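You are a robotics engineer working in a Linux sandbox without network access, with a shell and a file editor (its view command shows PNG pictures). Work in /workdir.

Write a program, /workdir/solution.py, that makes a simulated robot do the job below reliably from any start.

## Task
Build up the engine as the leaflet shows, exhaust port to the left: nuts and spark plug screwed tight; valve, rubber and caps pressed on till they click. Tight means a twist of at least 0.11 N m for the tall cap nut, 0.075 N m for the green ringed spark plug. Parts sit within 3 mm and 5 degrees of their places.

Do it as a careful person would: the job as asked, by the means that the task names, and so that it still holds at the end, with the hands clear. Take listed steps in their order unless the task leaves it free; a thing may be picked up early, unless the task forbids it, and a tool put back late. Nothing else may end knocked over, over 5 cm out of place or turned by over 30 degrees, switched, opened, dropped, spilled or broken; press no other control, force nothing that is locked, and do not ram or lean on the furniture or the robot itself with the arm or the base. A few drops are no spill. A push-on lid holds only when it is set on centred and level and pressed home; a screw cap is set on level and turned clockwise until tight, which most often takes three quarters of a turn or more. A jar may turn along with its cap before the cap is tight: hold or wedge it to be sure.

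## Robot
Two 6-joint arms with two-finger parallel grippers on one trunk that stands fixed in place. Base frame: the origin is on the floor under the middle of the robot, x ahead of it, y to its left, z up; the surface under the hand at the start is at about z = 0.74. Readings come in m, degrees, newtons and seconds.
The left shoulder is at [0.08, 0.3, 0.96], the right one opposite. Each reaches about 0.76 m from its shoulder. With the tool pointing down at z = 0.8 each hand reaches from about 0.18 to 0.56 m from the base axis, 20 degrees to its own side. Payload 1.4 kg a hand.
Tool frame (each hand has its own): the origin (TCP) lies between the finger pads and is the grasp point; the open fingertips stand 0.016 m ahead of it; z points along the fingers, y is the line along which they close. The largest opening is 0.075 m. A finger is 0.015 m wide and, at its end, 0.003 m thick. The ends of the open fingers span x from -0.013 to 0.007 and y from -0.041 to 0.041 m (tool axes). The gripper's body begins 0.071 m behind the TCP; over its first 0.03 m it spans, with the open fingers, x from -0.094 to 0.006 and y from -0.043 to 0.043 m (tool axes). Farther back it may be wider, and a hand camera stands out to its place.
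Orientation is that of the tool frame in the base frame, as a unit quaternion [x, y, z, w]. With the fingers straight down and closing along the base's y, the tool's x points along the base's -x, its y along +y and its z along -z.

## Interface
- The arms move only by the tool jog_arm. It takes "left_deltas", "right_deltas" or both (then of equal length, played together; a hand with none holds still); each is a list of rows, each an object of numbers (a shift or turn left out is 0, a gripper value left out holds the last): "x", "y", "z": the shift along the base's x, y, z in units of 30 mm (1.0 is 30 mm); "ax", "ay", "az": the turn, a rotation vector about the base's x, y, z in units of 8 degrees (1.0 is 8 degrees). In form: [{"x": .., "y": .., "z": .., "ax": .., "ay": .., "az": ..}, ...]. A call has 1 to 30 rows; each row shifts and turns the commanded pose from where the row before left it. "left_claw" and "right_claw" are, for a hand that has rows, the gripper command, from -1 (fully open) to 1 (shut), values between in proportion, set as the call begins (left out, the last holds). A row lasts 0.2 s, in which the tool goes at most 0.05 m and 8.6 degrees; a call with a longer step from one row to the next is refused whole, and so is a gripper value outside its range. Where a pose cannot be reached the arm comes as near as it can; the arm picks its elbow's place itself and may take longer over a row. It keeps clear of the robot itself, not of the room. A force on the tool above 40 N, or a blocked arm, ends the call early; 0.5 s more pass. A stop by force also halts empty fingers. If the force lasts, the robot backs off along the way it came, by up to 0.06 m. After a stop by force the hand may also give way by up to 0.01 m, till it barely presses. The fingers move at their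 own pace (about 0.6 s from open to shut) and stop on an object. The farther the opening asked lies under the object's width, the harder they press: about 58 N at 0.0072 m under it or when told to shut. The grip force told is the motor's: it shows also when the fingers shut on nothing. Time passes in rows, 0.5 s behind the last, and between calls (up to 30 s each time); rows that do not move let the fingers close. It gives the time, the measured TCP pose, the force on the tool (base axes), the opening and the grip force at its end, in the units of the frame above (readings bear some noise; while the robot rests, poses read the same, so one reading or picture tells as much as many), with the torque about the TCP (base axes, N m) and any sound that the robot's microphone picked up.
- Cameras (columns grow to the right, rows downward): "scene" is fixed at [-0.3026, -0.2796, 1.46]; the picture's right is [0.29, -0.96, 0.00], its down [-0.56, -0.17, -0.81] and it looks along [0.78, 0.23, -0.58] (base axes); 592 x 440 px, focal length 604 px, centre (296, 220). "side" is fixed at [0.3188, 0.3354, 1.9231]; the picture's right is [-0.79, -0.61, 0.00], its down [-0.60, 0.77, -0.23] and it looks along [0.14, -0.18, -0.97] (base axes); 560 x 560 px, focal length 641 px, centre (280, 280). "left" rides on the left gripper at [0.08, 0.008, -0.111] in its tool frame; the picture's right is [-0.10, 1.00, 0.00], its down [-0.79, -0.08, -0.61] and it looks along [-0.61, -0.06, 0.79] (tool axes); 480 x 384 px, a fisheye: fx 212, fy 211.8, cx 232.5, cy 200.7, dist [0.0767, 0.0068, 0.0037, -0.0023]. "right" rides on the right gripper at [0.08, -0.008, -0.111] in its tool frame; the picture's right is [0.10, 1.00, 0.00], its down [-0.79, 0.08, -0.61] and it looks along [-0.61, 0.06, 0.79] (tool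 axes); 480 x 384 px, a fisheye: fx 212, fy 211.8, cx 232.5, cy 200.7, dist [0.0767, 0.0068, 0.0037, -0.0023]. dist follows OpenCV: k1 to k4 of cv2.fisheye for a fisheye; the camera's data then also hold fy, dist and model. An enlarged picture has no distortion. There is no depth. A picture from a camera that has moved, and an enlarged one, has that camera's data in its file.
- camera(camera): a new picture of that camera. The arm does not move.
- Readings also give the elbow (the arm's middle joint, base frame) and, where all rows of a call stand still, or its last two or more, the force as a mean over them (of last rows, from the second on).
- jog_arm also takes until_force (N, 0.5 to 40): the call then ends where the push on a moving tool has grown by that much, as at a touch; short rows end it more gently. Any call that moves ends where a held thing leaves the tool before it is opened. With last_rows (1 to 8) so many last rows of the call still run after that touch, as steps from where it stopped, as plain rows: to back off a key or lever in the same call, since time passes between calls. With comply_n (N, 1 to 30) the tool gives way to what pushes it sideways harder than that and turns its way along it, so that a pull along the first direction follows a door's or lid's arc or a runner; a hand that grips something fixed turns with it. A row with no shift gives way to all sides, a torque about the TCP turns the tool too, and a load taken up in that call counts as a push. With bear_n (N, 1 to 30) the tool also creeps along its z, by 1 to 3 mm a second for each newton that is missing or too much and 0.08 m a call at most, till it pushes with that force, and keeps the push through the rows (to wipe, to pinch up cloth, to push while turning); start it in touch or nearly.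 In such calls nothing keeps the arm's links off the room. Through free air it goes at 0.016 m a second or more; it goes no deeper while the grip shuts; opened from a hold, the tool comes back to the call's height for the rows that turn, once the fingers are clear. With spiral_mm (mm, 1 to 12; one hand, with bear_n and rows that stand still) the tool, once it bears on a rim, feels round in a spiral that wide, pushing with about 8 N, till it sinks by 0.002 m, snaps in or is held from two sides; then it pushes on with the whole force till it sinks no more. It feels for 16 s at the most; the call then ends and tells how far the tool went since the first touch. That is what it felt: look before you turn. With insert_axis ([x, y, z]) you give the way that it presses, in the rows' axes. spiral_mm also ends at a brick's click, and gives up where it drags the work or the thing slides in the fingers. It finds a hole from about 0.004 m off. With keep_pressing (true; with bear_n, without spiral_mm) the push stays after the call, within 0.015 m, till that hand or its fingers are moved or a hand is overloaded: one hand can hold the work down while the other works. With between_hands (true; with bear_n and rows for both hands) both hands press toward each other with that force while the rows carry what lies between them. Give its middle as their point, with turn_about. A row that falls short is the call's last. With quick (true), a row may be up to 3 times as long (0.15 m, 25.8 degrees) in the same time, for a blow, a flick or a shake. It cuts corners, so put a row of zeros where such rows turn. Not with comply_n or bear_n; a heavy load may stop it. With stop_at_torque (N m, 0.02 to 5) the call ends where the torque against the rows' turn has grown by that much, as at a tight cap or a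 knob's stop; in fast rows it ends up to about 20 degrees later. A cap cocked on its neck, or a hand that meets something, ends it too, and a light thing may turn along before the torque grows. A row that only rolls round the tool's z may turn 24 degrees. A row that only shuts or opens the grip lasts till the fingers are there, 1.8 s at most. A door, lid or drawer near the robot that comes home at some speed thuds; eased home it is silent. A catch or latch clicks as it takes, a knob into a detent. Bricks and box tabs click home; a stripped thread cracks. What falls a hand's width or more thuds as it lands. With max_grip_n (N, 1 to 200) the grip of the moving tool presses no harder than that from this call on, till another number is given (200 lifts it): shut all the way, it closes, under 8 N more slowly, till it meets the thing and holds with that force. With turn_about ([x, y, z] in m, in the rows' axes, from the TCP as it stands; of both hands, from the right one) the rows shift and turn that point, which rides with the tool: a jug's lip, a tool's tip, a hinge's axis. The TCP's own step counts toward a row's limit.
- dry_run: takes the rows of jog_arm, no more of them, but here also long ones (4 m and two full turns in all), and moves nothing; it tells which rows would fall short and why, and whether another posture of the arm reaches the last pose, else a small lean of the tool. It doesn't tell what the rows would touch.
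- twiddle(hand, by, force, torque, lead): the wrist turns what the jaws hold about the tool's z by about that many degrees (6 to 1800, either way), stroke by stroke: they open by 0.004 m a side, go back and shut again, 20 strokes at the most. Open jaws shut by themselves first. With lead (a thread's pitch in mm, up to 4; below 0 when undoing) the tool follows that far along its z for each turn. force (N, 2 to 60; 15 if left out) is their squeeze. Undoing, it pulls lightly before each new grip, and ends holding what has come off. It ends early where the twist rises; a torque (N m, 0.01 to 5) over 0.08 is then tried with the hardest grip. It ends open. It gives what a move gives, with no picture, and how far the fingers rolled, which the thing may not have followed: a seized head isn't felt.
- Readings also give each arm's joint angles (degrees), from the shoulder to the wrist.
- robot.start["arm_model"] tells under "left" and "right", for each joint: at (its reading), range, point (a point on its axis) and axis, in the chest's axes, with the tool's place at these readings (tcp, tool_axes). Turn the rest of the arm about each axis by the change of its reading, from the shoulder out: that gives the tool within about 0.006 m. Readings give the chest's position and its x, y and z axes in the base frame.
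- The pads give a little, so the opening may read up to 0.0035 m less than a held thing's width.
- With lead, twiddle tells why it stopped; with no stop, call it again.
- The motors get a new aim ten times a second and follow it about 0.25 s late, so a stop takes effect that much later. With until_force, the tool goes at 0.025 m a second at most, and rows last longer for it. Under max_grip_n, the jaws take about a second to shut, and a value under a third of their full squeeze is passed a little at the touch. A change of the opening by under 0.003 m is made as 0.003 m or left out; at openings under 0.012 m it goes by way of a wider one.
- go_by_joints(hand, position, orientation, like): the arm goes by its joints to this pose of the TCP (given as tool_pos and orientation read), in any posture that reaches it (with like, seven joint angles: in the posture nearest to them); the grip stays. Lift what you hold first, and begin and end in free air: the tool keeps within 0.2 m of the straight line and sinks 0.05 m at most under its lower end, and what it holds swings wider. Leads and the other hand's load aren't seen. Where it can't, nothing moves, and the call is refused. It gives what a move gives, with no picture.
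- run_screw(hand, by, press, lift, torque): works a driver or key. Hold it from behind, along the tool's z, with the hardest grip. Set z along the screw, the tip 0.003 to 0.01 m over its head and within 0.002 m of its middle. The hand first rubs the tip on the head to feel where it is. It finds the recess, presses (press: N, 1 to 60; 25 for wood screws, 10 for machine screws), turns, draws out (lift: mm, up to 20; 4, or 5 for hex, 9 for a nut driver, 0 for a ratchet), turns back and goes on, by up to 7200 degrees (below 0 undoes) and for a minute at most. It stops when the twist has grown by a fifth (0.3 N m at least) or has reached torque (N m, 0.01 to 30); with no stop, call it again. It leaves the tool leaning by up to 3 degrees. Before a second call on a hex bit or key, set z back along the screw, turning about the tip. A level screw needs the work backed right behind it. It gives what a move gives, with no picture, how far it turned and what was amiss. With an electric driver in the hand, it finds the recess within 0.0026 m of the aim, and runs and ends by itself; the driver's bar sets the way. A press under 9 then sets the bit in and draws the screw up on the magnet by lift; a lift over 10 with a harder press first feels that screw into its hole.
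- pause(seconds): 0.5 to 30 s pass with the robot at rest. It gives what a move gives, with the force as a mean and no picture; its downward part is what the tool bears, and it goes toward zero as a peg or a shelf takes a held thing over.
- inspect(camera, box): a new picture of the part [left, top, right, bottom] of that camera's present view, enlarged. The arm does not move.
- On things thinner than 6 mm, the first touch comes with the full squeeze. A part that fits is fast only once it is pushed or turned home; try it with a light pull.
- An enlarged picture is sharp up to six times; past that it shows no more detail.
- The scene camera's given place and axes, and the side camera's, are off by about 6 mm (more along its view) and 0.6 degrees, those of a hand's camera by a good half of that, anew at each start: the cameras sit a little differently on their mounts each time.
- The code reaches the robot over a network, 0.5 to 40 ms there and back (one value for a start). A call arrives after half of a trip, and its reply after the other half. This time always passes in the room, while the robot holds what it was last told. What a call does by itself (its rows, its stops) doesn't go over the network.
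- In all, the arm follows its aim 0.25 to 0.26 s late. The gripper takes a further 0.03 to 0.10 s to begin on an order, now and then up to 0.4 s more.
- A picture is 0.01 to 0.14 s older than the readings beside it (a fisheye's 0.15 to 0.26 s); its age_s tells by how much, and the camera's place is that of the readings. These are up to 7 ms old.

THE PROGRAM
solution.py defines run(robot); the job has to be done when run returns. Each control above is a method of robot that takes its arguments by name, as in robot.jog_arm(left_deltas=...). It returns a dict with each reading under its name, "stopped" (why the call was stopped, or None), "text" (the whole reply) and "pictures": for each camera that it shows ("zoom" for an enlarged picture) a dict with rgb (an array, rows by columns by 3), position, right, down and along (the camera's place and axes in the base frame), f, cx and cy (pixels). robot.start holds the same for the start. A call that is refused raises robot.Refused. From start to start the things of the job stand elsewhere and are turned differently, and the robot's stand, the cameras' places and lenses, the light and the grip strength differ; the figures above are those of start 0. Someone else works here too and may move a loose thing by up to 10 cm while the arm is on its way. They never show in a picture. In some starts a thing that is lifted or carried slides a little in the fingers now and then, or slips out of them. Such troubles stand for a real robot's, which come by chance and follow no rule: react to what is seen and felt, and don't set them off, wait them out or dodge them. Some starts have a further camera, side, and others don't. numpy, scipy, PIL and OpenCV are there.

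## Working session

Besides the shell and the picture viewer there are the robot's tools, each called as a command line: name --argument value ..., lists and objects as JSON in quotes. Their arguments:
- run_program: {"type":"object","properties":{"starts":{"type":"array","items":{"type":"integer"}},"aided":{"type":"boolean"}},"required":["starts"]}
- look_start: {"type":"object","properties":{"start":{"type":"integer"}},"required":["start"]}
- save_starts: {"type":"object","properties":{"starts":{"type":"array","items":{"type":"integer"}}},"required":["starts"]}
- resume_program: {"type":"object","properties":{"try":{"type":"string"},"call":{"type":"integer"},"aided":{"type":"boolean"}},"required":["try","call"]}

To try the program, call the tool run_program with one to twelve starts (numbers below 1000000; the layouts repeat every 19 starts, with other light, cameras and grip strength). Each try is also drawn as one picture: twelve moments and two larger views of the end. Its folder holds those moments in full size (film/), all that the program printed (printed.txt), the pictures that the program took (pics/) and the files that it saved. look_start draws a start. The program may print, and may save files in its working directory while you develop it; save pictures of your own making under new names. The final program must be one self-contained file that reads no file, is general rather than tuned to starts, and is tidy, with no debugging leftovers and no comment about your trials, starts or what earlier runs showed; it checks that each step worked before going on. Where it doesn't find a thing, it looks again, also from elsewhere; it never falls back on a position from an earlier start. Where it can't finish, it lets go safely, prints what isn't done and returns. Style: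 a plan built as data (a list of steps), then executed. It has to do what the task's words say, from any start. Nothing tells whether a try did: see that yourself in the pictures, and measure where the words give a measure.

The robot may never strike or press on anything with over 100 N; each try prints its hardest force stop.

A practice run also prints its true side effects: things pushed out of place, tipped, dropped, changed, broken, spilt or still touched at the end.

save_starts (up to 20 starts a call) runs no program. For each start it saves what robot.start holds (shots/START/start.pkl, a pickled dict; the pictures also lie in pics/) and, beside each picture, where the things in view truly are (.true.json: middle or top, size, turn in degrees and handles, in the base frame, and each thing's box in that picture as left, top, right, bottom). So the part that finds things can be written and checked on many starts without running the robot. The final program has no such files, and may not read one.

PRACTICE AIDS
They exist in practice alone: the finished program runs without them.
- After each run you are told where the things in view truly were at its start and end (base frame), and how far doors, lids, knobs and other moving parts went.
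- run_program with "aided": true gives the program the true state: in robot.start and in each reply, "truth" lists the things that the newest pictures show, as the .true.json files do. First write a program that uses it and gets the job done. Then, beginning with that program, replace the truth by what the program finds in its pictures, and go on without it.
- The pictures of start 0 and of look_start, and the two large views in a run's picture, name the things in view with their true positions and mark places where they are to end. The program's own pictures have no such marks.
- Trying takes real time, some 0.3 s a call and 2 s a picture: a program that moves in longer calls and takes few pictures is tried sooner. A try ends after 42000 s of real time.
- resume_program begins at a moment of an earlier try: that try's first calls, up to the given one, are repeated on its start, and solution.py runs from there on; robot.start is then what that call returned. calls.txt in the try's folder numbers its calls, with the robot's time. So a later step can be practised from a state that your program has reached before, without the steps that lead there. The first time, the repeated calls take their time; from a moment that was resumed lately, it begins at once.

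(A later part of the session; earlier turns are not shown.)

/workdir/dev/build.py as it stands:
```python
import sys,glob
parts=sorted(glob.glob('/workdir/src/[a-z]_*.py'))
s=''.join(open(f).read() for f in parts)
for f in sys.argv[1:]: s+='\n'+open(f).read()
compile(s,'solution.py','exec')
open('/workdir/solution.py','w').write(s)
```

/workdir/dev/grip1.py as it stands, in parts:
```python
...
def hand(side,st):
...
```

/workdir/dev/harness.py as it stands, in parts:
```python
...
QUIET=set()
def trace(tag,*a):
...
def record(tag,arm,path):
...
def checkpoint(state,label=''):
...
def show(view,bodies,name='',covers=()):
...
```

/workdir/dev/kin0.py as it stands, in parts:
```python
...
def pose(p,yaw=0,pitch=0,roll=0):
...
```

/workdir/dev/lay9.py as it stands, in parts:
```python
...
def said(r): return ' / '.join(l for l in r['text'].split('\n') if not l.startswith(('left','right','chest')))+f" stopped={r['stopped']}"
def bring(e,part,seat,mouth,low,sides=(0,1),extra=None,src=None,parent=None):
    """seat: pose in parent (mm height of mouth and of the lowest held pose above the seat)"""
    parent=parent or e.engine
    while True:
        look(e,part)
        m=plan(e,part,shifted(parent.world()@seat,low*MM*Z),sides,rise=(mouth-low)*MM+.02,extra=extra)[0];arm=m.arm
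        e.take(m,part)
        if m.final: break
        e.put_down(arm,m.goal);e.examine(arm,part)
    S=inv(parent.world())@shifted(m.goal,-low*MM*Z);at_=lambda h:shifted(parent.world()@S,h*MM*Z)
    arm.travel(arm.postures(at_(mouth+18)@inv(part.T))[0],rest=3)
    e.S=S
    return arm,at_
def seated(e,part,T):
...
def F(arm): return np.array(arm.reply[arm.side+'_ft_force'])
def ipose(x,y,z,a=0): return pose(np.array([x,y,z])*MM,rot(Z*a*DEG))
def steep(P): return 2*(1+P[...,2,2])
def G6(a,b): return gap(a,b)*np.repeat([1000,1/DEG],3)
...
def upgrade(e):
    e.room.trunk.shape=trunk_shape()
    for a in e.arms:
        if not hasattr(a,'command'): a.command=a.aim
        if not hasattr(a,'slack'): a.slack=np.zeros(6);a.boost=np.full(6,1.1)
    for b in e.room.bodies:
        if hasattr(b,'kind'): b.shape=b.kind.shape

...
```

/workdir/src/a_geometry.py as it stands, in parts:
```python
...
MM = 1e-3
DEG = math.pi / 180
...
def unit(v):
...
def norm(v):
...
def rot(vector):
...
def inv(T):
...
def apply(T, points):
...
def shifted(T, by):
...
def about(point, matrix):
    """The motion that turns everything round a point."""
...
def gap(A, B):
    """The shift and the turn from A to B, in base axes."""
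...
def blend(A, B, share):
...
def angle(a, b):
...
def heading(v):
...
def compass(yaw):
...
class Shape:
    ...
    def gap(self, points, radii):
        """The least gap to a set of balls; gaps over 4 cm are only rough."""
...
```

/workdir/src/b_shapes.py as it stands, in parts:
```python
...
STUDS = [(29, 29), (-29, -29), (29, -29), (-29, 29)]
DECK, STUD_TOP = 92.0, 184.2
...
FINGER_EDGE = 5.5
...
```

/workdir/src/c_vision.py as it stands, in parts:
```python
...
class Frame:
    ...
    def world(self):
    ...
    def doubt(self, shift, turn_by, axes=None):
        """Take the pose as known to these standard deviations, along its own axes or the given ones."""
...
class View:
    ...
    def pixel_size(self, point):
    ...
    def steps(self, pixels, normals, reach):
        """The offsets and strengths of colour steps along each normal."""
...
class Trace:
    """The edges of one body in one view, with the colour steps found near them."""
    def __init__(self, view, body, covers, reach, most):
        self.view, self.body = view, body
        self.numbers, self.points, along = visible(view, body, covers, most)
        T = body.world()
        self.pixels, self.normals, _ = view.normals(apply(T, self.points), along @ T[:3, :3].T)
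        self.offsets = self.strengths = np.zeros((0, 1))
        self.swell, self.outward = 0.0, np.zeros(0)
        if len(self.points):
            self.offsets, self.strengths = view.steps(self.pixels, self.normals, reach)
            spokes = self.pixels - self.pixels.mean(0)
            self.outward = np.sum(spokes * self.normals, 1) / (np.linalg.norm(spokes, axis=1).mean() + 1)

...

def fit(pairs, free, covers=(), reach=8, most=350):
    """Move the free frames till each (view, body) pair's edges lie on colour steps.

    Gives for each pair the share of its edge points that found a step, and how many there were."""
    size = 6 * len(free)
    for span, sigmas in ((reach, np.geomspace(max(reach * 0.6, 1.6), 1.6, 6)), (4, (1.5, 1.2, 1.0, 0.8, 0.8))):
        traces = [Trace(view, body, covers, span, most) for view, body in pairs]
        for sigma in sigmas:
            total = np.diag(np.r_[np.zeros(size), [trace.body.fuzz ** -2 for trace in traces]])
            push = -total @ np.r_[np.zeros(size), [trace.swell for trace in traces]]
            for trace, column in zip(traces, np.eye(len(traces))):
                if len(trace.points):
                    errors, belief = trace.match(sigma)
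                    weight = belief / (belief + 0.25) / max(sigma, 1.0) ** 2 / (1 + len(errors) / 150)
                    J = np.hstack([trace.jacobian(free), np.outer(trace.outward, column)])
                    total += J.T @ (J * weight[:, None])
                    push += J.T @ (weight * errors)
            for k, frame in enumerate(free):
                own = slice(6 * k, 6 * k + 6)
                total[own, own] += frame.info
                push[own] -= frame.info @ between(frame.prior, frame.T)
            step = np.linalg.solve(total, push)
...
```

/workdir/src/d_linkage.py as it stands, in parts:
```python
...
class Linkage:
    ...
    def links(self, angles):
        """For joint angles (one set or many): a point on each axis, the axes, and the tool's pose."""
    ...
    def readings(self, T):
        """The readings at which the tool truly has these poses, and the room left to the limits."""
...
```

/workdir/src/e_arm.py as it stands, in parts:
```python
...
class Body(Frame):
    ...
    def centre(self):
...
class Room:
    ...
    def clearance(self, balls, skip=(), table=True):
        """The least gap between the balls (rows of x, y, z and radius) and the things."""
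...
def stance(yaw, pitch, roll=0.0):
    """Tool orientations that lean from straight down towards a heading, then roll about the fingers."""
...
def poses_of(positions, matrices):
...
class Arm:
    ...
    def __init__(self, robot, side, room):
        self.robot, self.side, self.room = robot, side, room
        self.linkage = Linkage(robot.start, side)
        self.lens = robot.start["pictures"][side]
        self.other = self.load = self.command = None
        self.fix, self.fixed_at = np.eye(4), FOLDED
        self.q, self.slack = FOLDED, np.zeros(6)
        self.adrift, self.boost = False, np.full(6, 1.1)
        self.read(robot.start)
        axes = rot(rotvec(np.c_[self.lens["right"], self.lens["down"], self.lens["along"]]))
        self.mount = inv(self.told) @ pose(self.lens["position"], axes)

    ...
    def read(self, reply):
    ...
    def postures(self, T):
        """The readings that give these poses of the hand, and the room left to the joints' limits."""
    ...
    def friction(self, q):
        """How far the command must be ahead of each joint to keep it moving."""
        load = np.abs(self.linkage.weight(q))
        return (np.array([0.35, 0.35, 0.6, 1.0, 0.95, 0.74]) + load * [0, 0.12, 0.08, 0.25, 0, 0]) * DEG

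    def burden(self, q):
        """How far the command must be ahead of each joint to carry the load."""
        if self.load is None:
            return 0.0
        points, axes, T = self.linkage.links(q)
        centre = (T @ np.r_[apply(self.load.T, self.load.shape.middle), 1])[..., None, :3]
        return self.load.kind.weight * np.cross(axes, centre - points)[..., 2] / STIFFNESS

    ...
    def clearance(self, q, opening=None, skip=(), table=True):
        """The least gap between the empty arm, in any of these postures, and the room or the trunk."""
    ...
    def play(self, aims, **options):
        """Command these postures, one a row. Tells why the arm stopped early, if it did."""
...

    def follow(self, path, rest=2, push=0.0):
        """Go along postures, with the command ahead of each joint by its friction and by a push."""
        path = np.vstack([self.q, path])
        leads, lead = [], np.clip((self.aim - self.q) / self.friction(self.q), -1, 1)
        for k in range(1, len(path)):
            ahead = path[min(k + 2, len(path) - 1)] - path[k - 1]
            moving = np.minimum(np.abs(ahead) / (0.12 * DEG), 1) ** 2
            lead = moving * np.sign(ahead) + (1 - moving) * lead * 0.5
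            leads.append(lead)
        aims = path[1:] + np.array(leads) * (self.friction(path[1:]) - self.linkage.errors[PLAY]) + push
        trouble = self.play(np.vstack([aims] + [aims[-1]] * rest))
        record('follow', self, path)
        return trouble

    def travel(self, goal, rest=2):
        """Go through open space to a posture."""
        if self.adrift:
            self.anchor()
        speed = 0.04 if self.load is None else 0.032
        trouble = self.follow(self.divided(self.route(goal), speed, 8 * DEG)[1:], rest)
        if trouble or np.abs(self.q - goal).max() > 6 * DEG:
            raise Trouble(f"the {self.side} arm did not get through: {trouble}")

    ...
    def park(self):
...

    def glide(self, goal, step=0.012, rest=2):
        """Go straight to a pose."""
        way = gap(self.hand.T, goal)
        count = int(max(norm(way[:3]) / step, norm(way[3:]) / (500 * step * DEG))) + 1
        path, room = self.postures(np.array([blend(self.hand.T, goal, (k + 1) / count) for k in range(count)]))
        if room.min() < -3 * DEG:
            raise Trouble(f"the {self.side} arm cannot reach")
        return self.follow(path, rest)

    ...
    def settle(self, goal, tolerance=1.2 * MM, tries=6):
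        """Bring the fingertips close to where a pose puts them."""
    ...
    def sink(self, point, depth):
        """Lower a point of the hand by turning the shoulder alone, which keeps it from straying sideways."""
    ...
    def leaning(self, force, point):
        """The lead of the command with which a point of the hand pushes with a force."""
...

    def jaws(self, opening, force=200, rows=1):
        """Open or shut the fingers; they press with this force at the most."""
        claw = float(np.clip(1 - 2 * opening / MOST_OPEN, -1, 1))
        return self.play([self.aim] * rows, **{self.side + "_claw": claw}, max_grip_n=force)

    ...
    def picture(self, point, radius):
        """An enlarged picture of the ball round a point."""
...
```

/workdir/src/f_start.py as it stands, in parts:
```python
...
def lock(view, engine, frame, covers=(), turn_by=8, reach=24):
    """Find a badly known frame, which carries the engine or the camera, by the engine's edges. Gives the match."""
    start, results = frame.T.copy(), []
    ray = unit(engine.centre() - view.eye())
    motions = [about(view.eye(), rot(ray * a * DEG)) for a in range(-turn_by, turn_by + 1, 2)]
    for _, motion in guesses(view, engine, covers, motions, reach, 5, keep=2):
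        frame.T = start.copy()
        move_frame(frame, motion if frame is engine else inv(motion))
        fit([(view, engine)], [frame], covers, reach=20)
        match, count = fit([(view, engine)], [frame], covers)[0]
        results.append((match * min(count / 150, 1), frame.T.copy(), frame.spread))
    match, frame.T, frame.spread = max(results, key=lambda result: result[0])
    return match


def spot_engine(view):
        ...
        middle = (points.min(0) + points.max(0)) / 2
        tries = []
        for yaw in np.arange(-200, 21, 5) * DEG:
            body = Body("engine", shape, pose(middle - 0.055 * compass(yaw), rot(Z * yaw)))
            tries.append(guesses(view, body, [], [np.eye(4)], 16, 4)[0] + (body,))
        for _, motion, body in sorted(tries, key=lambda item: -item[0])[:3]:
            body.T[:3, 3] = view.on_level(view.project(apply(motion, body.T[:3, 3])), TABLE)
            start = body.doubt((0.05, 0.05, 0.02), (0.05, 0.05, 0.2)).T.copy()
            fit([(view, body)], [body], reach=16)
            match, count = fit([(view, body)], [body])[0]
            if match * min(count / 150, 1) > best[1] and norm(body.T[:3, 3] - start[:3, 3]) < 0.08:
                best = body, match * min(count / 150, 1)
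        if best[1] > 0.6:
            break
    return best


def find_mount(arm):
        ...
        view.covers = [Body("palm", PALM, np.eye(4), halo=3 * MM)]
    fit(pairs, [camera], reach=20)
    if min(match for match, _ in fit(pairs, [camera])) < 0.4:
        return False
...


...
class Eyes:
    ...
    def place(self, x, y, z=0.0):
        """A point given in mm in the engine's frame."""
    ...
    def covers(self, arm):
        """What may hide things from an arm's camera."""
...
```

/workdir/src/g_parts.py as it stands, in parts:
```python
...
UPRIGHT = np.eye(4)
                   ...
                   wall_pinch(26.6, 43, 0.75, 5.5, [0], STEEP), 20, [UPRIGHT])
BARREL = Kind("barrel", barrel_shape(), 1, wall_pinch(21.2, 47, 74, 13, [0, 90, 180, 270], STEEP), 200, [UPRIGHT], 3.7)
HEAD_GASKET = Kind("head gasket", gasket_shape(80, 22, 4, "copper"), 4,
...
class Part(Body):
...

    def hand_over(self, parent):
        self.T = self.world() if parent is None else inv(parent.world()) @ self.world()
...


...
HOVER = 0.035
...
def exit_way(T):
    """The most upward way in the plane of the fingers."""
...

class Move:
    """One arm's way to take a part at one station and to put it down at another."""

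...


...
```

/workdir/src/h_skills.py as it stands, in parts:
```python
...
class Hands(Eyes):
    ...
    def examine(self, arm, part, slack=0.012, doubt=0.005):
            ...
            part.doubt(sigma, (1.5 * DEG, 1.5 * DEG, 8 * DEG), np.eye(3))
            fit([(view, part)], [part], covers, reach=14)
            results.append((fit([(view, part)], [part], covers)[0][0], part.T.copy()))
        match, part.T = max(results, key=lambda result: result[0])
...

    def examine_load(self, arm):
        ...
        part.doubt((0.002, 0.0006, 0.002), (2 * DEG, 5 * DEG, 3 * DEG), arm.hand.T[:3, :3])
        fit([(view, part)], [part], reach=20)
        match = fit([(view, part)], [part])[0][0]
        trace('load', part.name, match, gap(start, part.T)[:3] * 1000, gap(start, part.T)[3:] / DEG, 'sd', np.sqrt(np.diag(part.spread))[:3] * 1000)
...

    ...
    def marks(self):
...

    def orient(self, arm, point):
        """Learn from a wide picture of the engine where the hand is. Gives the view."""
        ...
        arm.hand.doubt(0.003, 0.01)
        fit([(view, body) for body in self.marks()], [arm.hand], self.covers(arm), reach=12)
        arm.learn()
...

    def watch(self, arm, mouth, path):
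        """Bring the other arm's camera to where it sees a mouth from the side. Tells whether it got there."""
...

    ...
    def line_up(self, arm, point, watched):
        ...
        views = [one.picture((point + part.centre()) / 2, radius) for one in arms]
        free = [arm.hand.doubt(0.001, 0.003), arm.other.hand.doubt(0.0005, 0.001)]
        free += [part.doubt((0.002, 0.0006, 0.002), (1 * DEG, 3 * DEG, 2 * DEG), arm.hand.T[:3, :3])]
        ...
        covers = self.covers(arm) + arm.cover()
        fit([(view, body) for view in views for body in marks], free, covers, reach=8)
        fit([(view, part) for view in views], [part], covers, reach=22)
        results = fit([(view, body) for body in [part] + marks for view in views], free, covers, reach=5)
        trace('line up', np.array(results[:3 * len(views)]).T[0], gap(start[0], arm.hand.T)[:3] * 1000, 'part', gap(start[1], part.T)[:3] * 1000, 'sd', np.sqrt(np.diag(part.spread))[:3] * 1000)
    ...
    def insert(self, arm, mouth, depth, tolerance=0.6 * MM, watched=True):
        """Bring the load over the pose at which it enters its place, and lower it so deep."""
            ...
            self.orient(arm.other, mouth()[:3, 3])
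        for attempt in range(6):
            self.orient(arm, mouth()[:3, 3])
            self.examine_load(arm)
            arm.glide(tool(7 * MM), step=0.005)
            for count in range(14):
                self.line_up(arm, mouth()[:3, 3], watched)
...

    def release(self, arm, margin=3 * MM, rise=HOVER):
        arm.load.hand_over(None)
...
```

```bash
cd /workdir && python3 - <<'EOF'
s=open('src/c_vision.py').read()
s=s.replace("""        self.swell, self.outward = 0.0, np.zeros(0)
        if len(self.points):
            self.offsets, self.strengths = view.steps(self.pixels, self.normals, reach)
""","""        self.swell, self.outward, self.reach = 0.0, np.zeros(0), 4
        if len(self.points):
            grain = view.pixel_size(apply(T, self.points.mean(0)))
            self.reach = int(np.clip(reach / max(grain, 1e-5), 4, 36))
            self.offsets, self.strengths = view.steps(self.pixels, self.normals, self.reach)
""")
s=s.replace("def fit(pairs, free, covers=(), reach=8, most=350):","def fit(pairs, free, covers=(), reach=2.5 * MM, most=350):")
s=s.replace("""    for span, sigmas in ((reach, np.geomspace(max(reach * 0.6, 1.6), 1.6, 6)), (4, (1.5, 1.2, 1.0, 0.8, 0.8))):
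        traces = [Trace(view, body, covers, span, most) for view, body in pairs]
        for sigma in sigmas:
""","""    for span, finest, shares in ((reach, 1.6, np.linspace(1, 0, 6)), (0, 0.8, (0.6, 0.4, 0.2, 0, 0))):
        traces = [Trace(view, body, covers, span, most) for view, body in pairs]
        for share in shares:
""")
s=s.replace("""                    errors, belief = trace.match(sigma)
""","""                    sigma = finest * (0.6 * trace.reach / finest) ** share
                    errors, belief = trace.match(sigma)
""")
open('src/c_vision.py','w').write(s)
s=open('src/f_start.py').read()
s=s.replace("covers, reach=20)","covers, reach=12 * MM)").replace("fit([(view, body)], [body], reach=16)","fit([(view, body)], [body], reach=15 * MM)").replace("fit(pairs, [camera], reach=20)","fit(pairs, [camera], reach=6 * MM)")
s=s.replace("match, count = fit([(view, engine)], [frame], covers)[0]","match, count = fit([(view, engine)], [frame], covers, 5 * MM)[0]").replace("match, count = fit([(view, body)], [body])[0]","match, count = fit([(view, body)], [body], reach=7 * MM)[0]")
open('src/f_start.py','w').write(s)
s=open('src/h_skills.py').read()
s=s.replace("covers, reach=14)","covers, reach=3 * MM)").replace("results.append((fit([(view, part)], [part], covers)[0][0]","results.append((fit([(view, part)], [part], covers, MM)[0][0]")
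s=s.replace("fit([(view, part)], [part], reach=20)\n        match = fit([(view, part)], [part])[0][0]","fit([(view, part)], [part], reach=3 * MM)\n        match = fit([(view, part)], [part], reach=MM)[0][0]")
s=s.replace("self.covers(arm), reach=12)","self.covers(arm), reach=6 * MM)")
s=s.replace("free, covers, reach=8)","free, covers, reach=3 * MM)").replace("covers, reach=22)","covers, reach=3 * MM)").replace("free, covers, reach=5)","free, covers, reach=MM)")
s=s.replace("arm.hand.doubt(0.001, 0.003)","arm.hand.doubt(0.0015, 0.005)")
s=s.replace("""    def watch(""","""    def locate(self, arm, part, poses, shift=2 * MM, turn_by=4 * DEG):
        \"\"\"Find which of these poses, roughly, a part on the engine has. Tells how well it matches.\"\"\"
        self.orient(arm, part.centre(), part)
        view, results = arm.picture(part.centre(), part.shape.radius + 0.015), []
        for T in poses:
            part.place(T)
            fit([(view, part)], [part.doubt(shift, turn_by)], self.covers(arm), reach=3 * MM)
            results.append((fit([(view, part)], [part], self.covers(arm), MM)[0][0], part.world()))
        match, T = max(results, key=lambda result: result[0])
        part.place(T)
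        trace('locate', part.name, np.array([m for m, _ in results]), gap(poses[0], T) * np.repeat([1000, 1 / DEG], 3))
        show(view, [part], 'locate', self.covers(arm))
        return match

    def watch(""")
s=s.replace("def orient(self, arm, point):","def orient(self, arm, point, unsure=None):").replace("for body in self.marks()], [arm.hand]","for body in self.marks() if body is not unsure], [arm.hand]")
open('src/h_skills.py','w').write(s)
s=open('src/g_parts.py').read()
s=s.replace("""    def hand_over(""","""    def place(self, T):
        self.T = T.copy() if self.parent is None else inv(self.parent.world()) @ T

    def hand_over(""")
s=s.replace("""class Move:""","""def best_touch(arms, poses, costs, opening, skip, rise=HOVER):
    \"\"\"The arm and the pose, out of these, that are the best for reaching something with the empty hand.\"\"\"
    options = []
    for arm in arms:
        q, room = arm.linkage.readings(poses)
        above, more = arm.linkage.readings(poses_of(poses[:, :3, 3] + rise * exit_way(poses), poses[:, :3, :3]))
        room = np.minimum(room, more)
        cost = costs + 2 * np.exp(-np.maximum(room, 0) / (8 * DEG)) + 0.1 * (q[:, 5] / 1.5) ** 2
        options += [(cost[k], arm, poses[k], np.linspace(q[k], above[k], 3)) for k in np.flatnonzero(room > 2 * DEG)]
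    best = np.inf, None, None
    for cost, arm, T, path in sorted(options, key=lambda option: option[0]):
        if cost > best[0]:
            break
        least = arm.clearance(path, opening, skip)
        if least > 0.3 * MM and cost + 2 * math.exp(-least / (2.5 * MM)) < best[0]:
            best = cost + 2 * math.exp(-least / (2.5 * MM)), arm, T
    return best[1:]


class Move:""")
s=s.replace("[UPRIGHT], 3.7)","[UPRIGHT], 6.0)")
open('src/g_parts.py','w').write(s)
s=open('src/e_arm.py').read()
s=s.replace("""        trouble = self.play(np.vstack([aims] + [aims[-1]] * rest))
""","""        eased = [path[-1]] if self.load is not None and self.load.kind.weight else []
        trouble = self.play(np.vstack([aims] + [aims[-1]] * rest + eased))
""")
open('src/e_arm.py','w').write(s)
s=open('dev/lay9.py').read()
s=s.replace("at_(mouth+18)","at_(mouth+(45 if part.kind.weight else 22))")
open('dev/lay9.py','w').write(s)
EOF
cat > dev/exp13.py <<'EOF'
def hang(e,at_):
    out=[at_(0),at_(11)]
    for s in (1,-1): out.append(about(at_(5.5)[:3,3],rot(e.engine.T[:3,:3]@unit(np.array([1.,-1,0]))*s*7.6*DEG))@at_(5.5))
    return out
def script(robot,e):
    P=e.P;QUIET.update(['step','settle','line up','load'])
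    part=P['green'];at_=lambda h:shifted(e.engine.T@e.S,h*MM*Z);arm=e.arms[1]
    for k in range(5):
        e.locate(arm,part,hang(e,at_))
        T=inv(e.engine.T)@part.world();back=inv(e.S)
        holes=[apply(T,apply(back,np.array([x,y,93.5])*MM))*1000-[x,y,93.5] for x,y in STUDS[:2]];print('holes',*holes)
        j=int(np.argmax([h[2] for h in holes]))
        if holes[j][2]<2: break
        top=e.place(*(holes[j]*[0,0,1]+[*STUDS[j],93.5]))
        poses=[]
        for yaw,lean in itertools.product(range(0,360,15),range(12,54,6)):
            R=stance(yaw*DEG,lean*DEG);poses.append(pose(top+MM*Z-R@np.array([FINGER_EDGE,0,16])*MM,R))
        poses=np.array(poses);cost=steep(poses)+2*(poses[:,:3,1]@unit((top-e.place(0,0,93))*[1,1,0]))**2
        arm,T=best_touch(e.arms,poses,cost,.016,[part],.09);print(arm.side,angle(T[:3,2],-Z)/DEG,heading(T[:3,1])/DEG)
        arm.other.park();arm.jaws(.016)
        if k==0 or norm(arm.hand.T[:3,3]-T[:3,3])>.06: arm.travel(arm.postures(shifted(T,.09*Z))[0])
        arm.glide(shifted(T,.012*Z));e.orient(arm,top,part);arm.settle(shifted(T,.004*Z));arm.sink(top,6*MM)
        print('touch',G6(T,arm.hand.T))
        by=-e.engine.T[:3,:3]@(holes[j]*[1,1,0]);by=unit(by)*(norm(by)+1)*MM
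        H=arm.hand.T;path=arm.postures(np.array([shifted(H,by*s) for s in np.linspace(.2,1,5)]))[0]
        arm.follow(path,push=arm.leaning(-Z*1.5,top));print('dragged',by*1000,G6(H,arm.hand.T),said(arm.reply))
        arm.play([arm.q]);arm.glide(shifted(arm.hand.T,.04*Z),rest=3)
    arm.glide(shifted(arm.hand.T,.06*Z))
    seated(e,part,at_(0));checkpoint(e,'green')
    part=P['barrel'];arm,at_=bring(e,part,ipose(0,0,83.5),STUD_TOP-83.5-10,0)
    H=arm.hand.T
    for dz in (.03,0,.03,0):
        path=arm.postures(np.array([blend(arm.hand.T,shifted(H,dz*Z),s) for s in np.linspace(.2,1,5)]))[0];arm.follow(path,rest=3)
        print('lag',(arm.q-path[-1])/DEG,'burden',arm.burden(arm.q)/DEG)
    checkpoint(e,'barrel held')
EOF
cd dev; python3 build.py harness.py lay9.py exp13.py
```

```text
(no output)
```

resume_program --try "033_start9" --call 261

```text
start 9: the program ran to its end; ended at 348 s after 36 calls; force stops 0; side effects: engine barrel is still touched; picture: runs/037_start9/film.png
truly, at the start (base frame, m): base gasket middle [0.32, 0.125, 0.755], turned -105.0 degrees; copper head gasket middle [0.351, 0.241, 0.755], turned -105.0 degrees; finned barrel middle [0.511, 0.103, 0.777], turned 93.0 degrees; cylinder head middle [0.511, 0.3, 0.756], turned -16.0 degrees; hollow dowel middle [0.662, 0.052, 0.748], turned -68.0 degrees; hollow dowel middle [0.408, -0.37, 0.748], turned -119.0 degrees; thick washer middle [0.308, -0.025, 0.756], turned -90.0 degrees; thick washer middle [0.308, -0.075, 0.756], turned -90.0 degrees; thick washer middle [0.308, -0.125, 0.756], turned -90.0 degrees; thick washer middle [0.308, -0.175, 0.756], turned -90.0 degrees; tall cap nut middle [0.392, -0.057, 0.752], turned 65.0 degrees; tall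 cap nut middle [0.405, -0.104, 0.747], turned -170.0 degrees; tall cap nut middle [0.35, -0.125, 0.761], turned -90.0 degrees; tall cap nut middle [0.293, -0.274, 0.747], turned -171.0 degrees; green ringed spark plug middle [0.586, -0.253, 0.75], turned -114.0 degrees; plug cap middle [0.474, -0.322, 0.75], turned -133.0 degrees
truly, at the end (base frame, m): base gasket middle [0.491, -0.091, 0.833], turned -89.0 degrees; copper head gasket middle [0.351, 0.241, 0.755], turned -105.0 degrees; finned barrel middle [0.492, -0.073, 0.982], turned -89.0 degrees; cylinder head middle [0.511, 0.3, 0.756], turned -16.0 degrees; hollow dowel middle [0.461, -0.061, 0.835], turned -109.0 degrees; thick washer middle [0.308, -0.025, 0.756], turned -90.0 degrees; thick washer middle [0.308, -0.075, 0.756], turned -90.0 degrees; thick washer middle [0.308, -0.125, 0.756], turned -90.0 degrees; thick washer middle [0.308, -0.175, 0.756], turned -90.0 degrees; tall cap nut middle [0.392, -0.057, 0.752], turned 65.0 degrees; tall cap nut middle [0.405, -0.104, 0.747], turned -170.0 degrees; tall cap nut middle [0.35, -0.125, 0.761], turned -90.0 degrees; tall cap nut middle [0.293, -0.274, 0.747], turned -171.0 degrees; green ringed spark plug middle [0.586, -0.253, 0.75], turned -114.0 degrees; plug cap middle [0.474, -0.322, 0.75], turned -133.0 degrees; reed valve middle [0.671, -0.254, 0.762], turned 67.0 degrees
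lag [ 0.08 -0.25  0.56  0.09  0.03  0.32] burden [ 0.   -1.97 -1.46 -3.43  1.91 -0.54]
lag [ 0.03  1.04 -0.31 -0.2  -0.02  0.27] burden [ 0.   -2.   -1.49 -3.41  1.91 -0.54]
CK call 297 t 348 cpu 1 barrel held
```

```bash
cd /workdir/runs; cd $(ls | tail -1); cat log.txt | cut -c1-200 | tail -40;  grep -v 'stopped=None' replies.txt | cut -c1-200 | head -3
```

```text
resumed /workdir/runs/033_start9/ck_288.8_261.pkl 288.9 [ 0.  -0.1 -0.1  0.   0.   0.1]
locate base gasket [0.62 0.96 0.7  0.87] [-1.16  0.86 10.93 -0.11  0.24  0.84]
holes [-1.27 -0.75 10.87] [-0.41 -1.59 10.99]
left 36.0 44.999999999999986
touch [-1.95  2.22 -7.78  1.13  1.35  0.62]
dragged [ 2.55 -0.71  0.  ] [-0.38 -1.46 -3.1   0.66  0.78 -0.25] t: 308.6 stopped=None
locate base gasket [0.98 0.2  0.74 0.21] [ 0.26 -0.5   0.37 -0.21 -0.13  0.91]
holes [0.02 0.72 0.54] [ 0.95 -0.19  0.19]
CK call 280 t 314 cpu 1 green
examine barrel 0.73 [-1.18  1.03 -0.81] [ 0.36  0.26 -0.42]
plan barrel cost 0.47 cpu 0.0 [('right', 'lean 42', 42, [0.0, 0.0, 0.08], 1.0)]
examine barrel 0.90 [ 1.7  -1.77 -0.15] [-0.36  0.01 -0.22]
grip 28.50 52.30
lag [ 0.02 -0.21  0.83 -0.27  0.01 -0.07] burden [ 0.   -1.98 -1.46 -3.43  1.92 -0.55]
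lag [ 0.02  0.87  0.03 -0.48 -0.02  0.37] burden [ 0.   -2.   -1.5  -3.43  1.91 -0.54]
lag [ 0.08 -0.25  0.56  0.09  0.03  0.32] burden [ 0.   -1.97 -1.46 -3.43  1.91 -0.54]
lag [ 0.03  1.04 -0.31 -0.2  -0.02  0.27] burden [ 0.   -2.   -1.49 -3.41  1.91 -0.54]
CK call 297 t 348 cpu 1 barrel held
```

```bash
cd /workdir; sed -i 's/\[UPRIGHT\], 6.0)/[UPRIGHT], 6.3)/' src/g_parts.py; cp dev/exp13.py dev/exp13_gasket.py; cat > dev/exp13.py <<'EOF'
def script(robot,e):
    P=e.P;QUIET.update(['step','settle','line up','load'])
    arm=e.arms[1];part=arm.load;at_=lambda h:shifted(e.engine.T@e.S,h*MM*Z)
    tool=e.insert(arm,lambda:at_(STUD_TOP-83.5-10),7*MM,MM)
    for h in (60,45,30,20,10,3,-3):
        arm.glide(at_(h)@inv(part.T),step=.004,rest=3);print(h,G6(at_(0),part.world()),F(arm),said(arm.reply)[:80])
    e.release(arm,margin=2*MM,rise=.06)
    e.locate(arm,part,[at_(0),at_(5),at_(11)]);seated(e,part,at_(0));checkpoint(e,'barrel')
    part=P['copper'];arm,at_=bring(e,part,ipose(0,0,157.5),STUD_TOP-157.5,7)
    checkpoint(e,'copper held')
    tool=e.insert(arm,lambda:at_(STUD_TOP-157.5),7*MM,.5*MM)
    arm.glide(at_(6)@inv(part.T),step=.004,rest=3);print(G6(at_(0),part.world()),F(arm))
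    e.release(arm,margin=1.5*MM,rise=.06)
    e.locate(arm,part,[at_(0),at_(5),at_(11)]);seated(e,part,at_(0));checkpoint(e,'copper')
EOF
cd dev; python3 - <<'EOF'
s=open('../src/h_skills.py').read()
s=s.replace("for attempt in range(6):","for attempt in range(3):").replace("for count in range(14):","for count in range(12):")
open('../src/h_skills.py','w').write(s)
EOF
python3 build.py harness.py lay9.py exp13.py
```

```text
(no output)
```

resume_program --try "037_start9" --call 297

```text
start 9: the program ran to its end; ended at 446 s after 95 calls; force stops 0; side effects: none; picture: runs/038_start9/film.png
truly, at the start (base frame, m): base gasket middle [0.32, 0.125, 0.755], turned -105.0 degrees; copper head gasket middle [0.351, 0.241, 0.755], turned -105.0 degrees; finned barrel middle [0.511, 0.103, 0.777], turned 93.0 degrees; cylinder head middle [0.511, 0.3, 0.756], turned -16.0 degrees; hollow dowel middle [0.662, 0.052, 0.748], turned -68.0 degrees; hollow dowel middle [0.408, -0.37, 0.748], turned -119.0 degrees; thick washer middle [0.308, -0.025, 0.756], turned -90.0 degrees; thick washer middle [0.308, -0.075, 0.756], turned -90.0 degrees; thick washer middle [0.308, -0.125, 0.756], turned -90.0 degrees; thick washer middle [0.308, -0.175, 0.756], turned -90.0 degrees; tall cap nut middle [0.392, -0.057, 0.752], turned 65.0 degrees; tall cap nut middle [0.405, -0.104, 0.747], turned -170.0 degrees; tall cap nut middle [0.35, -0.125, 0.761], turned -90.0 degrees; tall cap nut middle [0.293, -0.274, 0.747], turned -171.0 degrees; green ringed spark plug middle [0.586, -0.253, 0.75], turned -114.0 degrees; plug cap middle [0.474, -0.322, 0.75], turned -133.0 degrees
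truly, at the end (base frame, m): base gasket middle [0.491, -0.091, 0.833], turned -89.0 degrees; copper head gasket middle [0.49, -0.09, 0.898], turned -91.0 degrees; finned barrel middle [0.49, -0.08, 0.86], turned -90.0 degrees; cylinder head middle [0.511, 0.3, 0.756], turned -16.0 degrees; hollow dowel middle [0.461, -0.061, 0.835], turned -100.0 degrees; thick washer middle [0.308, -0.025, 0.756], turned -90.0 degrees; thick washer middle [0.308, -0.075, 0.756], turned -90.0 degrees; thick washer middle [0.308, -0.125, 0.756], turned -90.0 degrees; thick washer middle [0.308, -0.175, 0.756], turned -90.0 degrees; tall cap nut middle [0.392, -0.057, 0.752], turned 65.0 degrees; tall cap nut middle [0.405, -0.104, 0.747], turned -170.0 degrees; tall cap nut middle [0.35, -0.125, 0.761], turned -90.0 degrees; tall cap nut middle [0.293, -0.274, 0.747], turned -171.0 degrees; green ringed spark plug middle [0.586, -0.253, 0.75], turned -114.0 degrees; plug cap middle [0.474, -0.322, 0.75], turned -133.0 degrees; reed valve middle [0.671, -0.254, 0.762], turned 67.0 degrees
[ 0.3   1.56 11.89 -0.38  0.    0.24] [ 6.3 -6.7  2.9]
locate head gasket [0.98 0.82 0.34] [ 0.69 -0.41  0.57  0.04  0.2  -0.3 ]
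CK call 392 t 446 cpu 6 copper
```

```bash
cd /workdir/runs; cd $(ls | tail -1); cat log.txt | cut -c1-160 | head -60;  grep -v 'stopped=None' replies.txt | cut -c1-200 | head -3
```

```text
resumed /workdir/runs/037_start9/ck_347.9_297.pkl 347.9 [ 0.2  0.  -0.1  0.2 -0.1  0.1]
watched True
off [-5.76 -4.19] height 2.27 [-0.1   2.88 -0.08]
off [-3.62 -2.83] height 1.92 [ 0.15  2.51 -0.12]
off [-1.25 -1.09] height 2.25 [ 0.36  2.21 -0.07]
off [1.54 0.86] height 0.86 [ 0.57  1.91 -0.01]
off [0.85 0.38] height 2.13 [ 0.46  2.11 -0.  ]
off [0.69 0.36] height 2.38 [ 0.43  2.14 -0.01]
off [0.58 0.26] height 3.22 [ 0.36  2.26 -0.02]
lowered [-1.12 -0.74 -7.81 -1.12 -1.15  0.13]
60 [-0.68  2.74 62.03  0.22 -0.21 -0.  ] [ 3.   2.  -4.3] t: 369.5 stopped=None
45 [-0.57  1.58 46.73  0.19 -0.26 -0.02] [-2.  -2.2 -6.6] t: 371.8 stopped=None
30 [-0.3  -0.91 31.83 -0.3  -0.19 -0.11] [ 1.1  0.  -4.7] t: 374.2 stopped=None
20 [-0.94 -0.52 21.64 -0.19 -0.17 -0.06] [-0.8 -0.3 -5.8] t: 376.1 stopped=None
10 [-0.86 -0.79 10.87 -0.33  0.02 -0.06] [-2.4 -1.6 -6.7] t: 378.1 stopped=None
3 [-0.78 -1.17  7.59 -0.25 -0.13 -0.08] [ 0.2  0.  -3. ] t: 379.9 stopped=None
-3 [-0.5  -1.2   7.57 -0.27 -0.22 -0.11] [0.9 2.9 1.6] t: 381.8 stopped=None
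locate barrel [0.62 0.94 0.57] [ 0.7  -0.03  6.55 -0.01 -1.58  0.19]
CK call 337 t 388 cpu 3 barrel
examine head gasket 0.98 [-0.01 -2.45  0.47] [-0.02 -0.43 -1.39]
plan head gasket cost 1.94 cpu 0.1 [('left', 'lean 42', 33, [0.0, 0.0, 0.16], 1.0)]
examine head gasket 0.99 [1.08 1.41 0.49] [ 0.42 -0.2   0.29]
grip 17.50 17.10
CK call 355 t 418 cpu 4 copper held
watched True
off [4.79 2.27] height 0.65 [-0.22 -0.45  0.05]
off [-4.7   1.68] height 16.03 [ 1.2   1.47 -0.42]
off [-0.28  1.35] height 8.87 [1.04 0.32 0.09]
off [-0.11  0.56] height -3.25 [-0.06 -0.15  0.55]
off [-0.06  0.23] height -3.38 [-0.32 -0.14  0.87]
off [-0.07  0.17] height -3.27 [-0.33 -0.12  0.85]
off [-0.1   0.17] height -3.17 [-0.33 -0.13  0.8 ]
off [-0.12 -0.08] height 5.30 [0.26 0.6  0.92]
lowered [ -0.3    0.44 -12.67   0.91   0.58  -0.71]
[ 0.3   1.56 11.89 -0.38  0.    0.24] [ 6.3 -6.7  2.9]
locate head gasket [0.98 0.82 0.34] [ 0.69 -0.41  0.57  0.04  0.2  -0.3 ]
CK call 392 t 446 cpu 6 copper
```

```bash
cd /workdir/dev; cat > an6.py <<'EOF'
import pickle,sys,glob,numpy as np
np.set_printoptions(precision=2,suppress=True,linewidth=170);D=np.pi/180
R=[]
for p in sys.argv[1:]:
  for g in glob.glob(p):
    f=open(g+'/moves.pkl','rb')
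    try:
        while 1: R.append(pickle.load(f))
    except EOFError: pass
for side in ('right','left'):
  for j in range(6):
    out=[]
    for sg in (1,-1):
      for lo,hi in ((.1,.5),(.5,1.5),(1.5,99)):
        A=[(q[j]-path[-1,j])/D*sg for tag,s,path,q,aim,w,load,F in R if s==side and len(path)>=3 and load!='barrel' and lo<(path[-1,j]-path[-2,j])/D*sg<hi and np.abs(q-path[-1]).max()<3*D]
        out.append(f'{np.median(A):5.2f}~{np.median(np.abs(A-np.median(A)))*1.5:.2f}({len(A):2})' if len(A)>2 else ' '*14)
    print(side[0],j+1,'+',*out[:3],' -',*out[3:])
EOF
python3 an6.py '../runs/02[78]_start9' '../runs/03[0278]_start9'
```

```text
r 1 +  0.13~0.03( 5)                 0.64~0.21( 5)  -                 0.33~0.17( 5)  0.14~0.49( 6)
r 2 +  0.30~0.24( 3)  0.04~0.16( 6)  0.44~0.45(14)  - -0.34~0.13( 6) -0.44~0.40( 3) -0.01~0.08( 9)
r 3 +  0.20~0.08( 5)  0.15~0.40( 8) -0.03~0.09( 7)  -                -0.18~0.40( 8) -0.12~0.41( 6)
r 4 +                 0.26~0.43(12)  0.02~0.19( 6)  -                -0.04~0.42(12) -0.11~0.37(11)
r 5 +  0.02~0.04( 3)  0.14~0.07( 5) -0.28~0.53( 6)  -  0.15~0.20( 4)                 0.14~0.05( 3)
r 6 +                               -0.05~0.40( 9)  -                               -0.01~0.30( 7)
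l 1 + -0.22~0.02( 5) -0.10~0.18( 3) -0.41~1.16( 6)  -                 0.21~0.08( 4)  0.32~0.23( 6)
l 2 +  0.58~0.09( 3)  0.34~0.49( 5)  0.66~0.40(19)  - -0.24~0.25( 5) -0.26~0.27( 3)  0.11~0.21( 6)
l 3 +                -0.02~0.32( 9) -0.12~0.33( 8)  -  0.57~0.27( 4) -0.09~0.37( 8)  0.01~0.61( 8)
l 4 +                 0.02~0.13( 5)  0.02~0.23(12)  -                -0.41~0.57( 6) -0.06~0.61(16)
l 5 +                               -0.27~0.52( 5)  -  0.48~0.46( 7)                 0.21~0.20( 7)
l 6 +  0.21~0.01( 3) -0.07~0.13( 4)  0.12~0.15( 6)  -  0.37~0.22( 3)  0.76~0.26( 4)  0.38~0.19( 6)
```

```bash
cd /workdir && python3 - <<'EOF'
s=open('src/e_arm.py').read()
s=s.replace("""        self.adrift, self.boost = False, np.full(6, 1.1)
""","""        self.adrift, self.boost = False, np.full(6, 1.1)
        self.droop, self.drag, self.lessons = np.radians([0, -0.3, 0, 0, 0, 0]), np.zeros(6), np.zeros(6)
""")
s=s.replace("""load * [0, 0.12, 0.08, 0.25, 0, 0]) * DEG
""","""load * [0, 0.12, 0.08, 0.25, 0, 0]) * DEG + self.drag
""")
s=s.replace('''"""How far the command must be ahead of each joint to carry the load."""
        if self.load is None:
            return 0.0
''','''"""How far the command must be ahead of each joint to carry the arm and its load."""
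        if self.load is None:
            return self.droop
''')
s=s.replace("return self.load.kind.weight * np.cross(","return self.droop + self.load.kind.weight * np.cross(")
s=s.replace("""    def follow(self, path, rest=2, push=0.0):
""","""    def follow(self, path, rest=2, push=0.0, free=False):
""")
s=s.replace("""        record('follow', self, path)
""","""        record('follow', self, path)
        if free and rest > 1 and not eased and not trouble:
            way = np.sign(path[-1] - path[-2]) * (np.abs(path[-1] - path[-2]) > 0.2 * DEG)
            self.lessons += np.abs(way)
            change = np.abs(way) * np.clip(self.q - path[-1], -DEG, DEG) * np.maximum(1 / (self.lessons + 6), 0.04)
            self.droop, self.drag = self.droop - change, np.maximum(self.drag - change * way, -0.25 * DEG)
""")
s=s.replace("8 * DEG)[1:], rest)","8 * DEG)[1:], rest, free=True)")
s=s.replace("def glide(self, goal, step=0.012, rest=2):","def glide(self, goal, step=0.012, rest=2, free=False):").replace("return self.follow(path, rest)","return self.follow(path, rest, free=free)")
s=s.replace("""    def jaws(""","""    def shake(self, point, radius, force, rounds=2):
        \"\"\"Stir a point of the hand round in small circles while it pushes down.\"\"\"
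        start = self.hand.T
        shares = np.sin(np.linspace(0, math.pi, 8 * rounds + 2)[1:]) ** 0.5
        circles = [shifted(start, radius * share * compass(k * math.pi / 4)) for k, share in enumerate(shares.real)]
        self.follow(self.postures(np.array(circles))[0], rest=0, push=self.leaning(-force * Z, point))

    def press(self, point, force):
        \"\"\"Push a point of the hand down with a force, and ease off again.\"\"\"
        start, lead = self.q, self.leaning(-force * Z, point)
        way = gap(*self.linkage.links(np.array([start, start + lead]))[2])
        shares = np.linspace(0, 1, int(max(norm(way[:3]) / 0.03, norm(way[3:]) / (6 * DEG))) + 2)
        self.play(start + np.r_[shares[1:], 1, 1, shares[-2::-1]][:, None] * lead)
        return "heard" in self.reply["text"]

    def jaws(""").replace("np.sin(np.linspace(0, math.pi, 8 * rounds + 2)[1:]) ** 0.5","np.abs(np.sin(np.linspace(0, math.pi, 8 * rounds + 2)[1:])) ** 0.5").replace("shares.real","shares")
open('src/e_arm.py','w').write(s)
s=open('src/h_skills.py').read()
s=s.replace("arm.glide(tool(7 * MM), step=0.005)","arm.glide(tool(7.5 * MM), step=0.005, free=True)")
s=s.replace("""    def release(""","""    def bed(self, arm, seat):
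        \"\"\"Lower the load along its guides to its seat, stirring it where it hangs.\"\"\"
        part = arm.load
        arm.glide(shifted(seat, -2 * MM * Z) @ inv(part.T), step=0.005)
        for force in (3, 5, 7, 9):
            trace('bed', gap(seat, part.world()) * np.repeat([1000, 1 / DEG], 3))
            if gap(seat, part.world())[2] < 2 * MM:
                break
            arm.shake(part.centre(), 2 * MM, force + part.kind.weight / 2)

    def release(""")
open('src/h_skills.py','w').write(s)
s=open('dev/lay9.py').read()
s=s.replace("""        if not hasattr(a,'command')""","""        if not hasattr(a,'droop'): a.droop,a.drag,a.lessons=np.radians([0,-.3,0,0,0,0]),np.zeros(6),np.zeros(6)
        if not hasattr(a,'command')""")
open('dev/lay9.py','w').write(s)
EOF
cat > dev/exp13.py <<'EOF'
def script(robot,e):
    P=e.P;QUIET.update(['step','settle','line up'])
    part=P['head'];arm,at_=bring(e,part,ipose(0,0,159),STUD_TOP-159,0)
    H=arm.hand.T
    for dz in (.03,0):
        path=arm.postures(np.array([blend(arm.hand.T,shifted(H,dz*Z),s) for s in np.linspace(.2,1,5)]))[0];arm.follow(path,rest=3)
        print('lag',(arm.q-path[-1])/DEG,'burden',arm.burden(arm.q)/DEG)
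    checkpoint(e,'head held')
    e.insert(arm,lambda:at_(STUD_TOP-159),7*MM);e.bed(arm,at_(0))
    e.release(arm,margin=2*MM,rise=.05)
    e.locate(arm,part,[at_(0),at_(5)]);seated(e,part,at_(0));checkpoint(e,'head')
    part=P['w0'];arm,at_=bring(e,part,ipose(*STUDS[0],171),STUD_TOP-171,4.5)
    tool=e.insert(arm,lambda:at_(STUD_TOP-171),6*MM,.5*MM)
    e.release(arm,margin=1.5*MM,rise=.04)
    e.locate(arm,part,[at_(0),at_(5),at_(13)]);seated(e,part,at_(0));checkpoint(e,'w0')
EOF
cd dev; python3 build.py harness.py lay9.py exp13.py
```

```text
(no output)
```

resume_program --try "038_start9" --call 392

```text
start 9: the program ran to its end; ended at 518 s after 61 calls; force stops 0; side effects: none; picture: runs/039_start9/film.png
truly, at the start (base frame, m): base gasket middle [0.32, 0.125, 0.755], turned -105.0 degrees; copper head gasket middle [0.351, 0.241, 0.755], turned -105.0 degrees; finned barrel middle [0.511, 0.103, 0.777], turned 93.0 degrees; cylinder head middle [0.511, 0.3, 0.756], turned -16.0 degrees; hollow dowel middle [0.662, 0.052, 0.748], turned -68.0 degrees; hollow dowel middle [0.408, -0.37, 0.748], turned -119.0 degrees; thick washer middle [0.308, -0.025, 0.756], turned -90.0 degrees; thick washer middle [0.308, -0.075, 0.756], turned -90.0 degrees; thick washer middle [0.308, -0.125, 0.756], turned -90.0 degrees; thick washer middle [0.308, -0.175, 0.756], turned -90.0 degrees; tall cap nut middle [0.392, -0.057, 0.752], turned 65.0 degrees; tall cap nut middle [0.405, -0.104, 0.747], turned -170.0 degrees; tall cap nut middle [0.35, -0.125, 0.761], turned -90.0 degrees; tall cap nut middle [0.293, -0.274, 0.747], turned -171.0 degrees; green ringed spark plug middle [0.586, -0.253, 0.75], turned -114.0 degrees; plug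 cap middle [0.474, -0.322, 0.75], turned -133.0 degrees
truly, at the end (base frame, m): base gasket middle [0.491, -0.091, 0.833], turned -89.0 degrees; copper head gasket middle [0.49, -0.09, 0.898], turned -91.0 degrees; finned barrel middle [0.49, -0.08, 0.86], turned -90.0 degrees; cylinder head middle [0.49, -0.091, 0.915], turned -90.0 degrees; thick washer middle [0.308, -0.025, 0.756], turned -90.0 degrees; thick washer middle [0.308, -0.075, 0.756], turned -90.0 degrees; thick washer middle [0.308, -0.125, 0.756], turned -90.0 degrees; thick washer middle [0.308, -0.175, 0.756], turned -90.0 degrees; tall cap nut middle [0.392, -0.057, 0.752], turned 65.0 degrees; tall cap nut middle [0.405, -0.104, 0.747], turned -170.0 degrees; tall cap nut middle [0.35, -0.125, 0.761], turned -90.0 degrees; tall cap nut middle [0.293, -0.274, 0.747], turned -171.0 degrees; green ringed spark plug middle [0.586, -0.253, 0.75], turned -114.0 degrees; plug cap middle [0.474, -0.322, 0.75], turned -133.0 degrees; reed valve middle [0.671, -0.254, 0.762], turned 67.0 degrees; inlet rubber middle [0.353, -0.419, 0.755], turned -105.0 degrees
    m=plan(e,part,shifted(parent.world()@seat,low*MM*Z),sides,rise=(mouth-low)*MM+.02,extra=extra)[0];arm=m.arm
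      ~~~~~~~~~~~~~~~~~~~~~~~~~~~~~~~~~~~~~~~~~~~~~~~~~~~~~~~~~~~~~~~~~~~~~~~~~~~~~~~~~~~~~~~~~~~~^^^
IndexError: list index out of range
```

```bash
cd /workdir/runs; cd $(ls | tail -1); cat log.txt | cut -c1-160 | head -60;  grep -v 'stopped=None' replies.txt | cut -c1-200 | head -3
```

```text
resumed /workdir/runs/038_start9/ck_445.6_392.pkl 445.8 [-0.2 -0.4  0.   0.1  0.1  0.1]
examine head 0.75 [ 2.62 -6.46  0.18] [ 0.24  0.11 -0.91]
plan head cost 0.65 cpu 0.0 [('left', 'lean 54', 47, [-0.0, 0.0, 0.16], 1.0)]
examine head 0.70 [-0.89  1.07  0.72] [-0.07  0.17  0.09]
grip 34.80 51.80
load head 0.74 [-0.64  0.06  0.34] [-0.12 -0.12  0.04] sd [0.1  0.66 0.1 ]
lag [ 0.08  0.06 -1.29  0.66 -0.08 -0.07] burden [-0.04 -1.54 -0.76 -2.26 -1.14 -0.01]
lag [-0.04  0.44 -0.63  0.58 -0.06 -0.13] burden [-0.04 -1.54 -0.78 -2.2  -1.16  0.  ]
CK call 407 t 477 cpu 1 head held
watched True
load head 0.79 [-0.12 -0.03  0.2 ] [0.06 0.04 0.01] sd [0.1  0.65 0.09]
off [4.46 3.52] height 7.70 [-0.49 -0.1   0.48]
off [0.83 0.56] height 7.76 [ 0.29 -0.03 -0.52]
off [0.76 0.42] height 7.77 [ 0.36  0.01 -0.57]
off [ 0.85 -0.42] height 7.76 [-0.12 -0.08 -0.29]
off [ 0.72 -0.73] height 7.77 [-0.28 -0.07 -0.1 ]
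off [-0.6   0.67] height 4.14 [-0.48 -0.15 -0.06]
off [-0.7   0.52] height 4.15 [-0.49 -0.15 -0.04]
off [-0.2  -0.55] height 1.21 [-0.89 -0.23  0.16]
off [-0.2   0.51] height 1.48 [-0.29 -0.22 -0.29]
off [-0.3  -0.26] height 4.13 [-0.41 -0.15 -0.08]
lowered [ 0.36  0.21 -5.07  1.26  0.65  0.03]
bed [ 0.47  0.61  1.13  0.26 -0.04  0.09]
locate head [0.72 0.48] [-0.59 -0.88  0.11  0.05  0.03 -0.01]
CK call 450 t 511 cpu 6 head
examine washer 0.98 [-0.15  0.25  0.47] [ 0.19 -0.02 12.03]
plan washer cost inf cpu 0.4 []
Traceback (most recent call last):
  File "solution.py", line 2063, in run
    try: script(ROBOT,restore())
         ~~~~~~^^^^^^^^^^^^^^^^^
  File "solution.py", line 2144, in script
    part=P['w0'];arm,at_=bring(e,part,ipose(*STUDS[0],171),STUD_TOP-171,4.5)
                         ~~~~~^^^^^^^^^^^^^^^^^^^^^^^^^^^^^^^^^^^^^^^^^^^^^^
  File "solution.py", line 2094, in bring
    m=plan(e,part,shifted(parent.world()@seat,low*MM*Z),sides,rise=(mouth-low)*MM+.02,extra=extra)[0];arm=m.arm
      ~~~~~~~~~~~~~~~~~~~~~~~~~~~~~~~~~~~~~~~~~~~~~~~~~~~~~~~~~~~~~~~~~~~~~~~~~~~~~~~~~~~~~~~~~~~~^^^
IndexError: list index out of range
```

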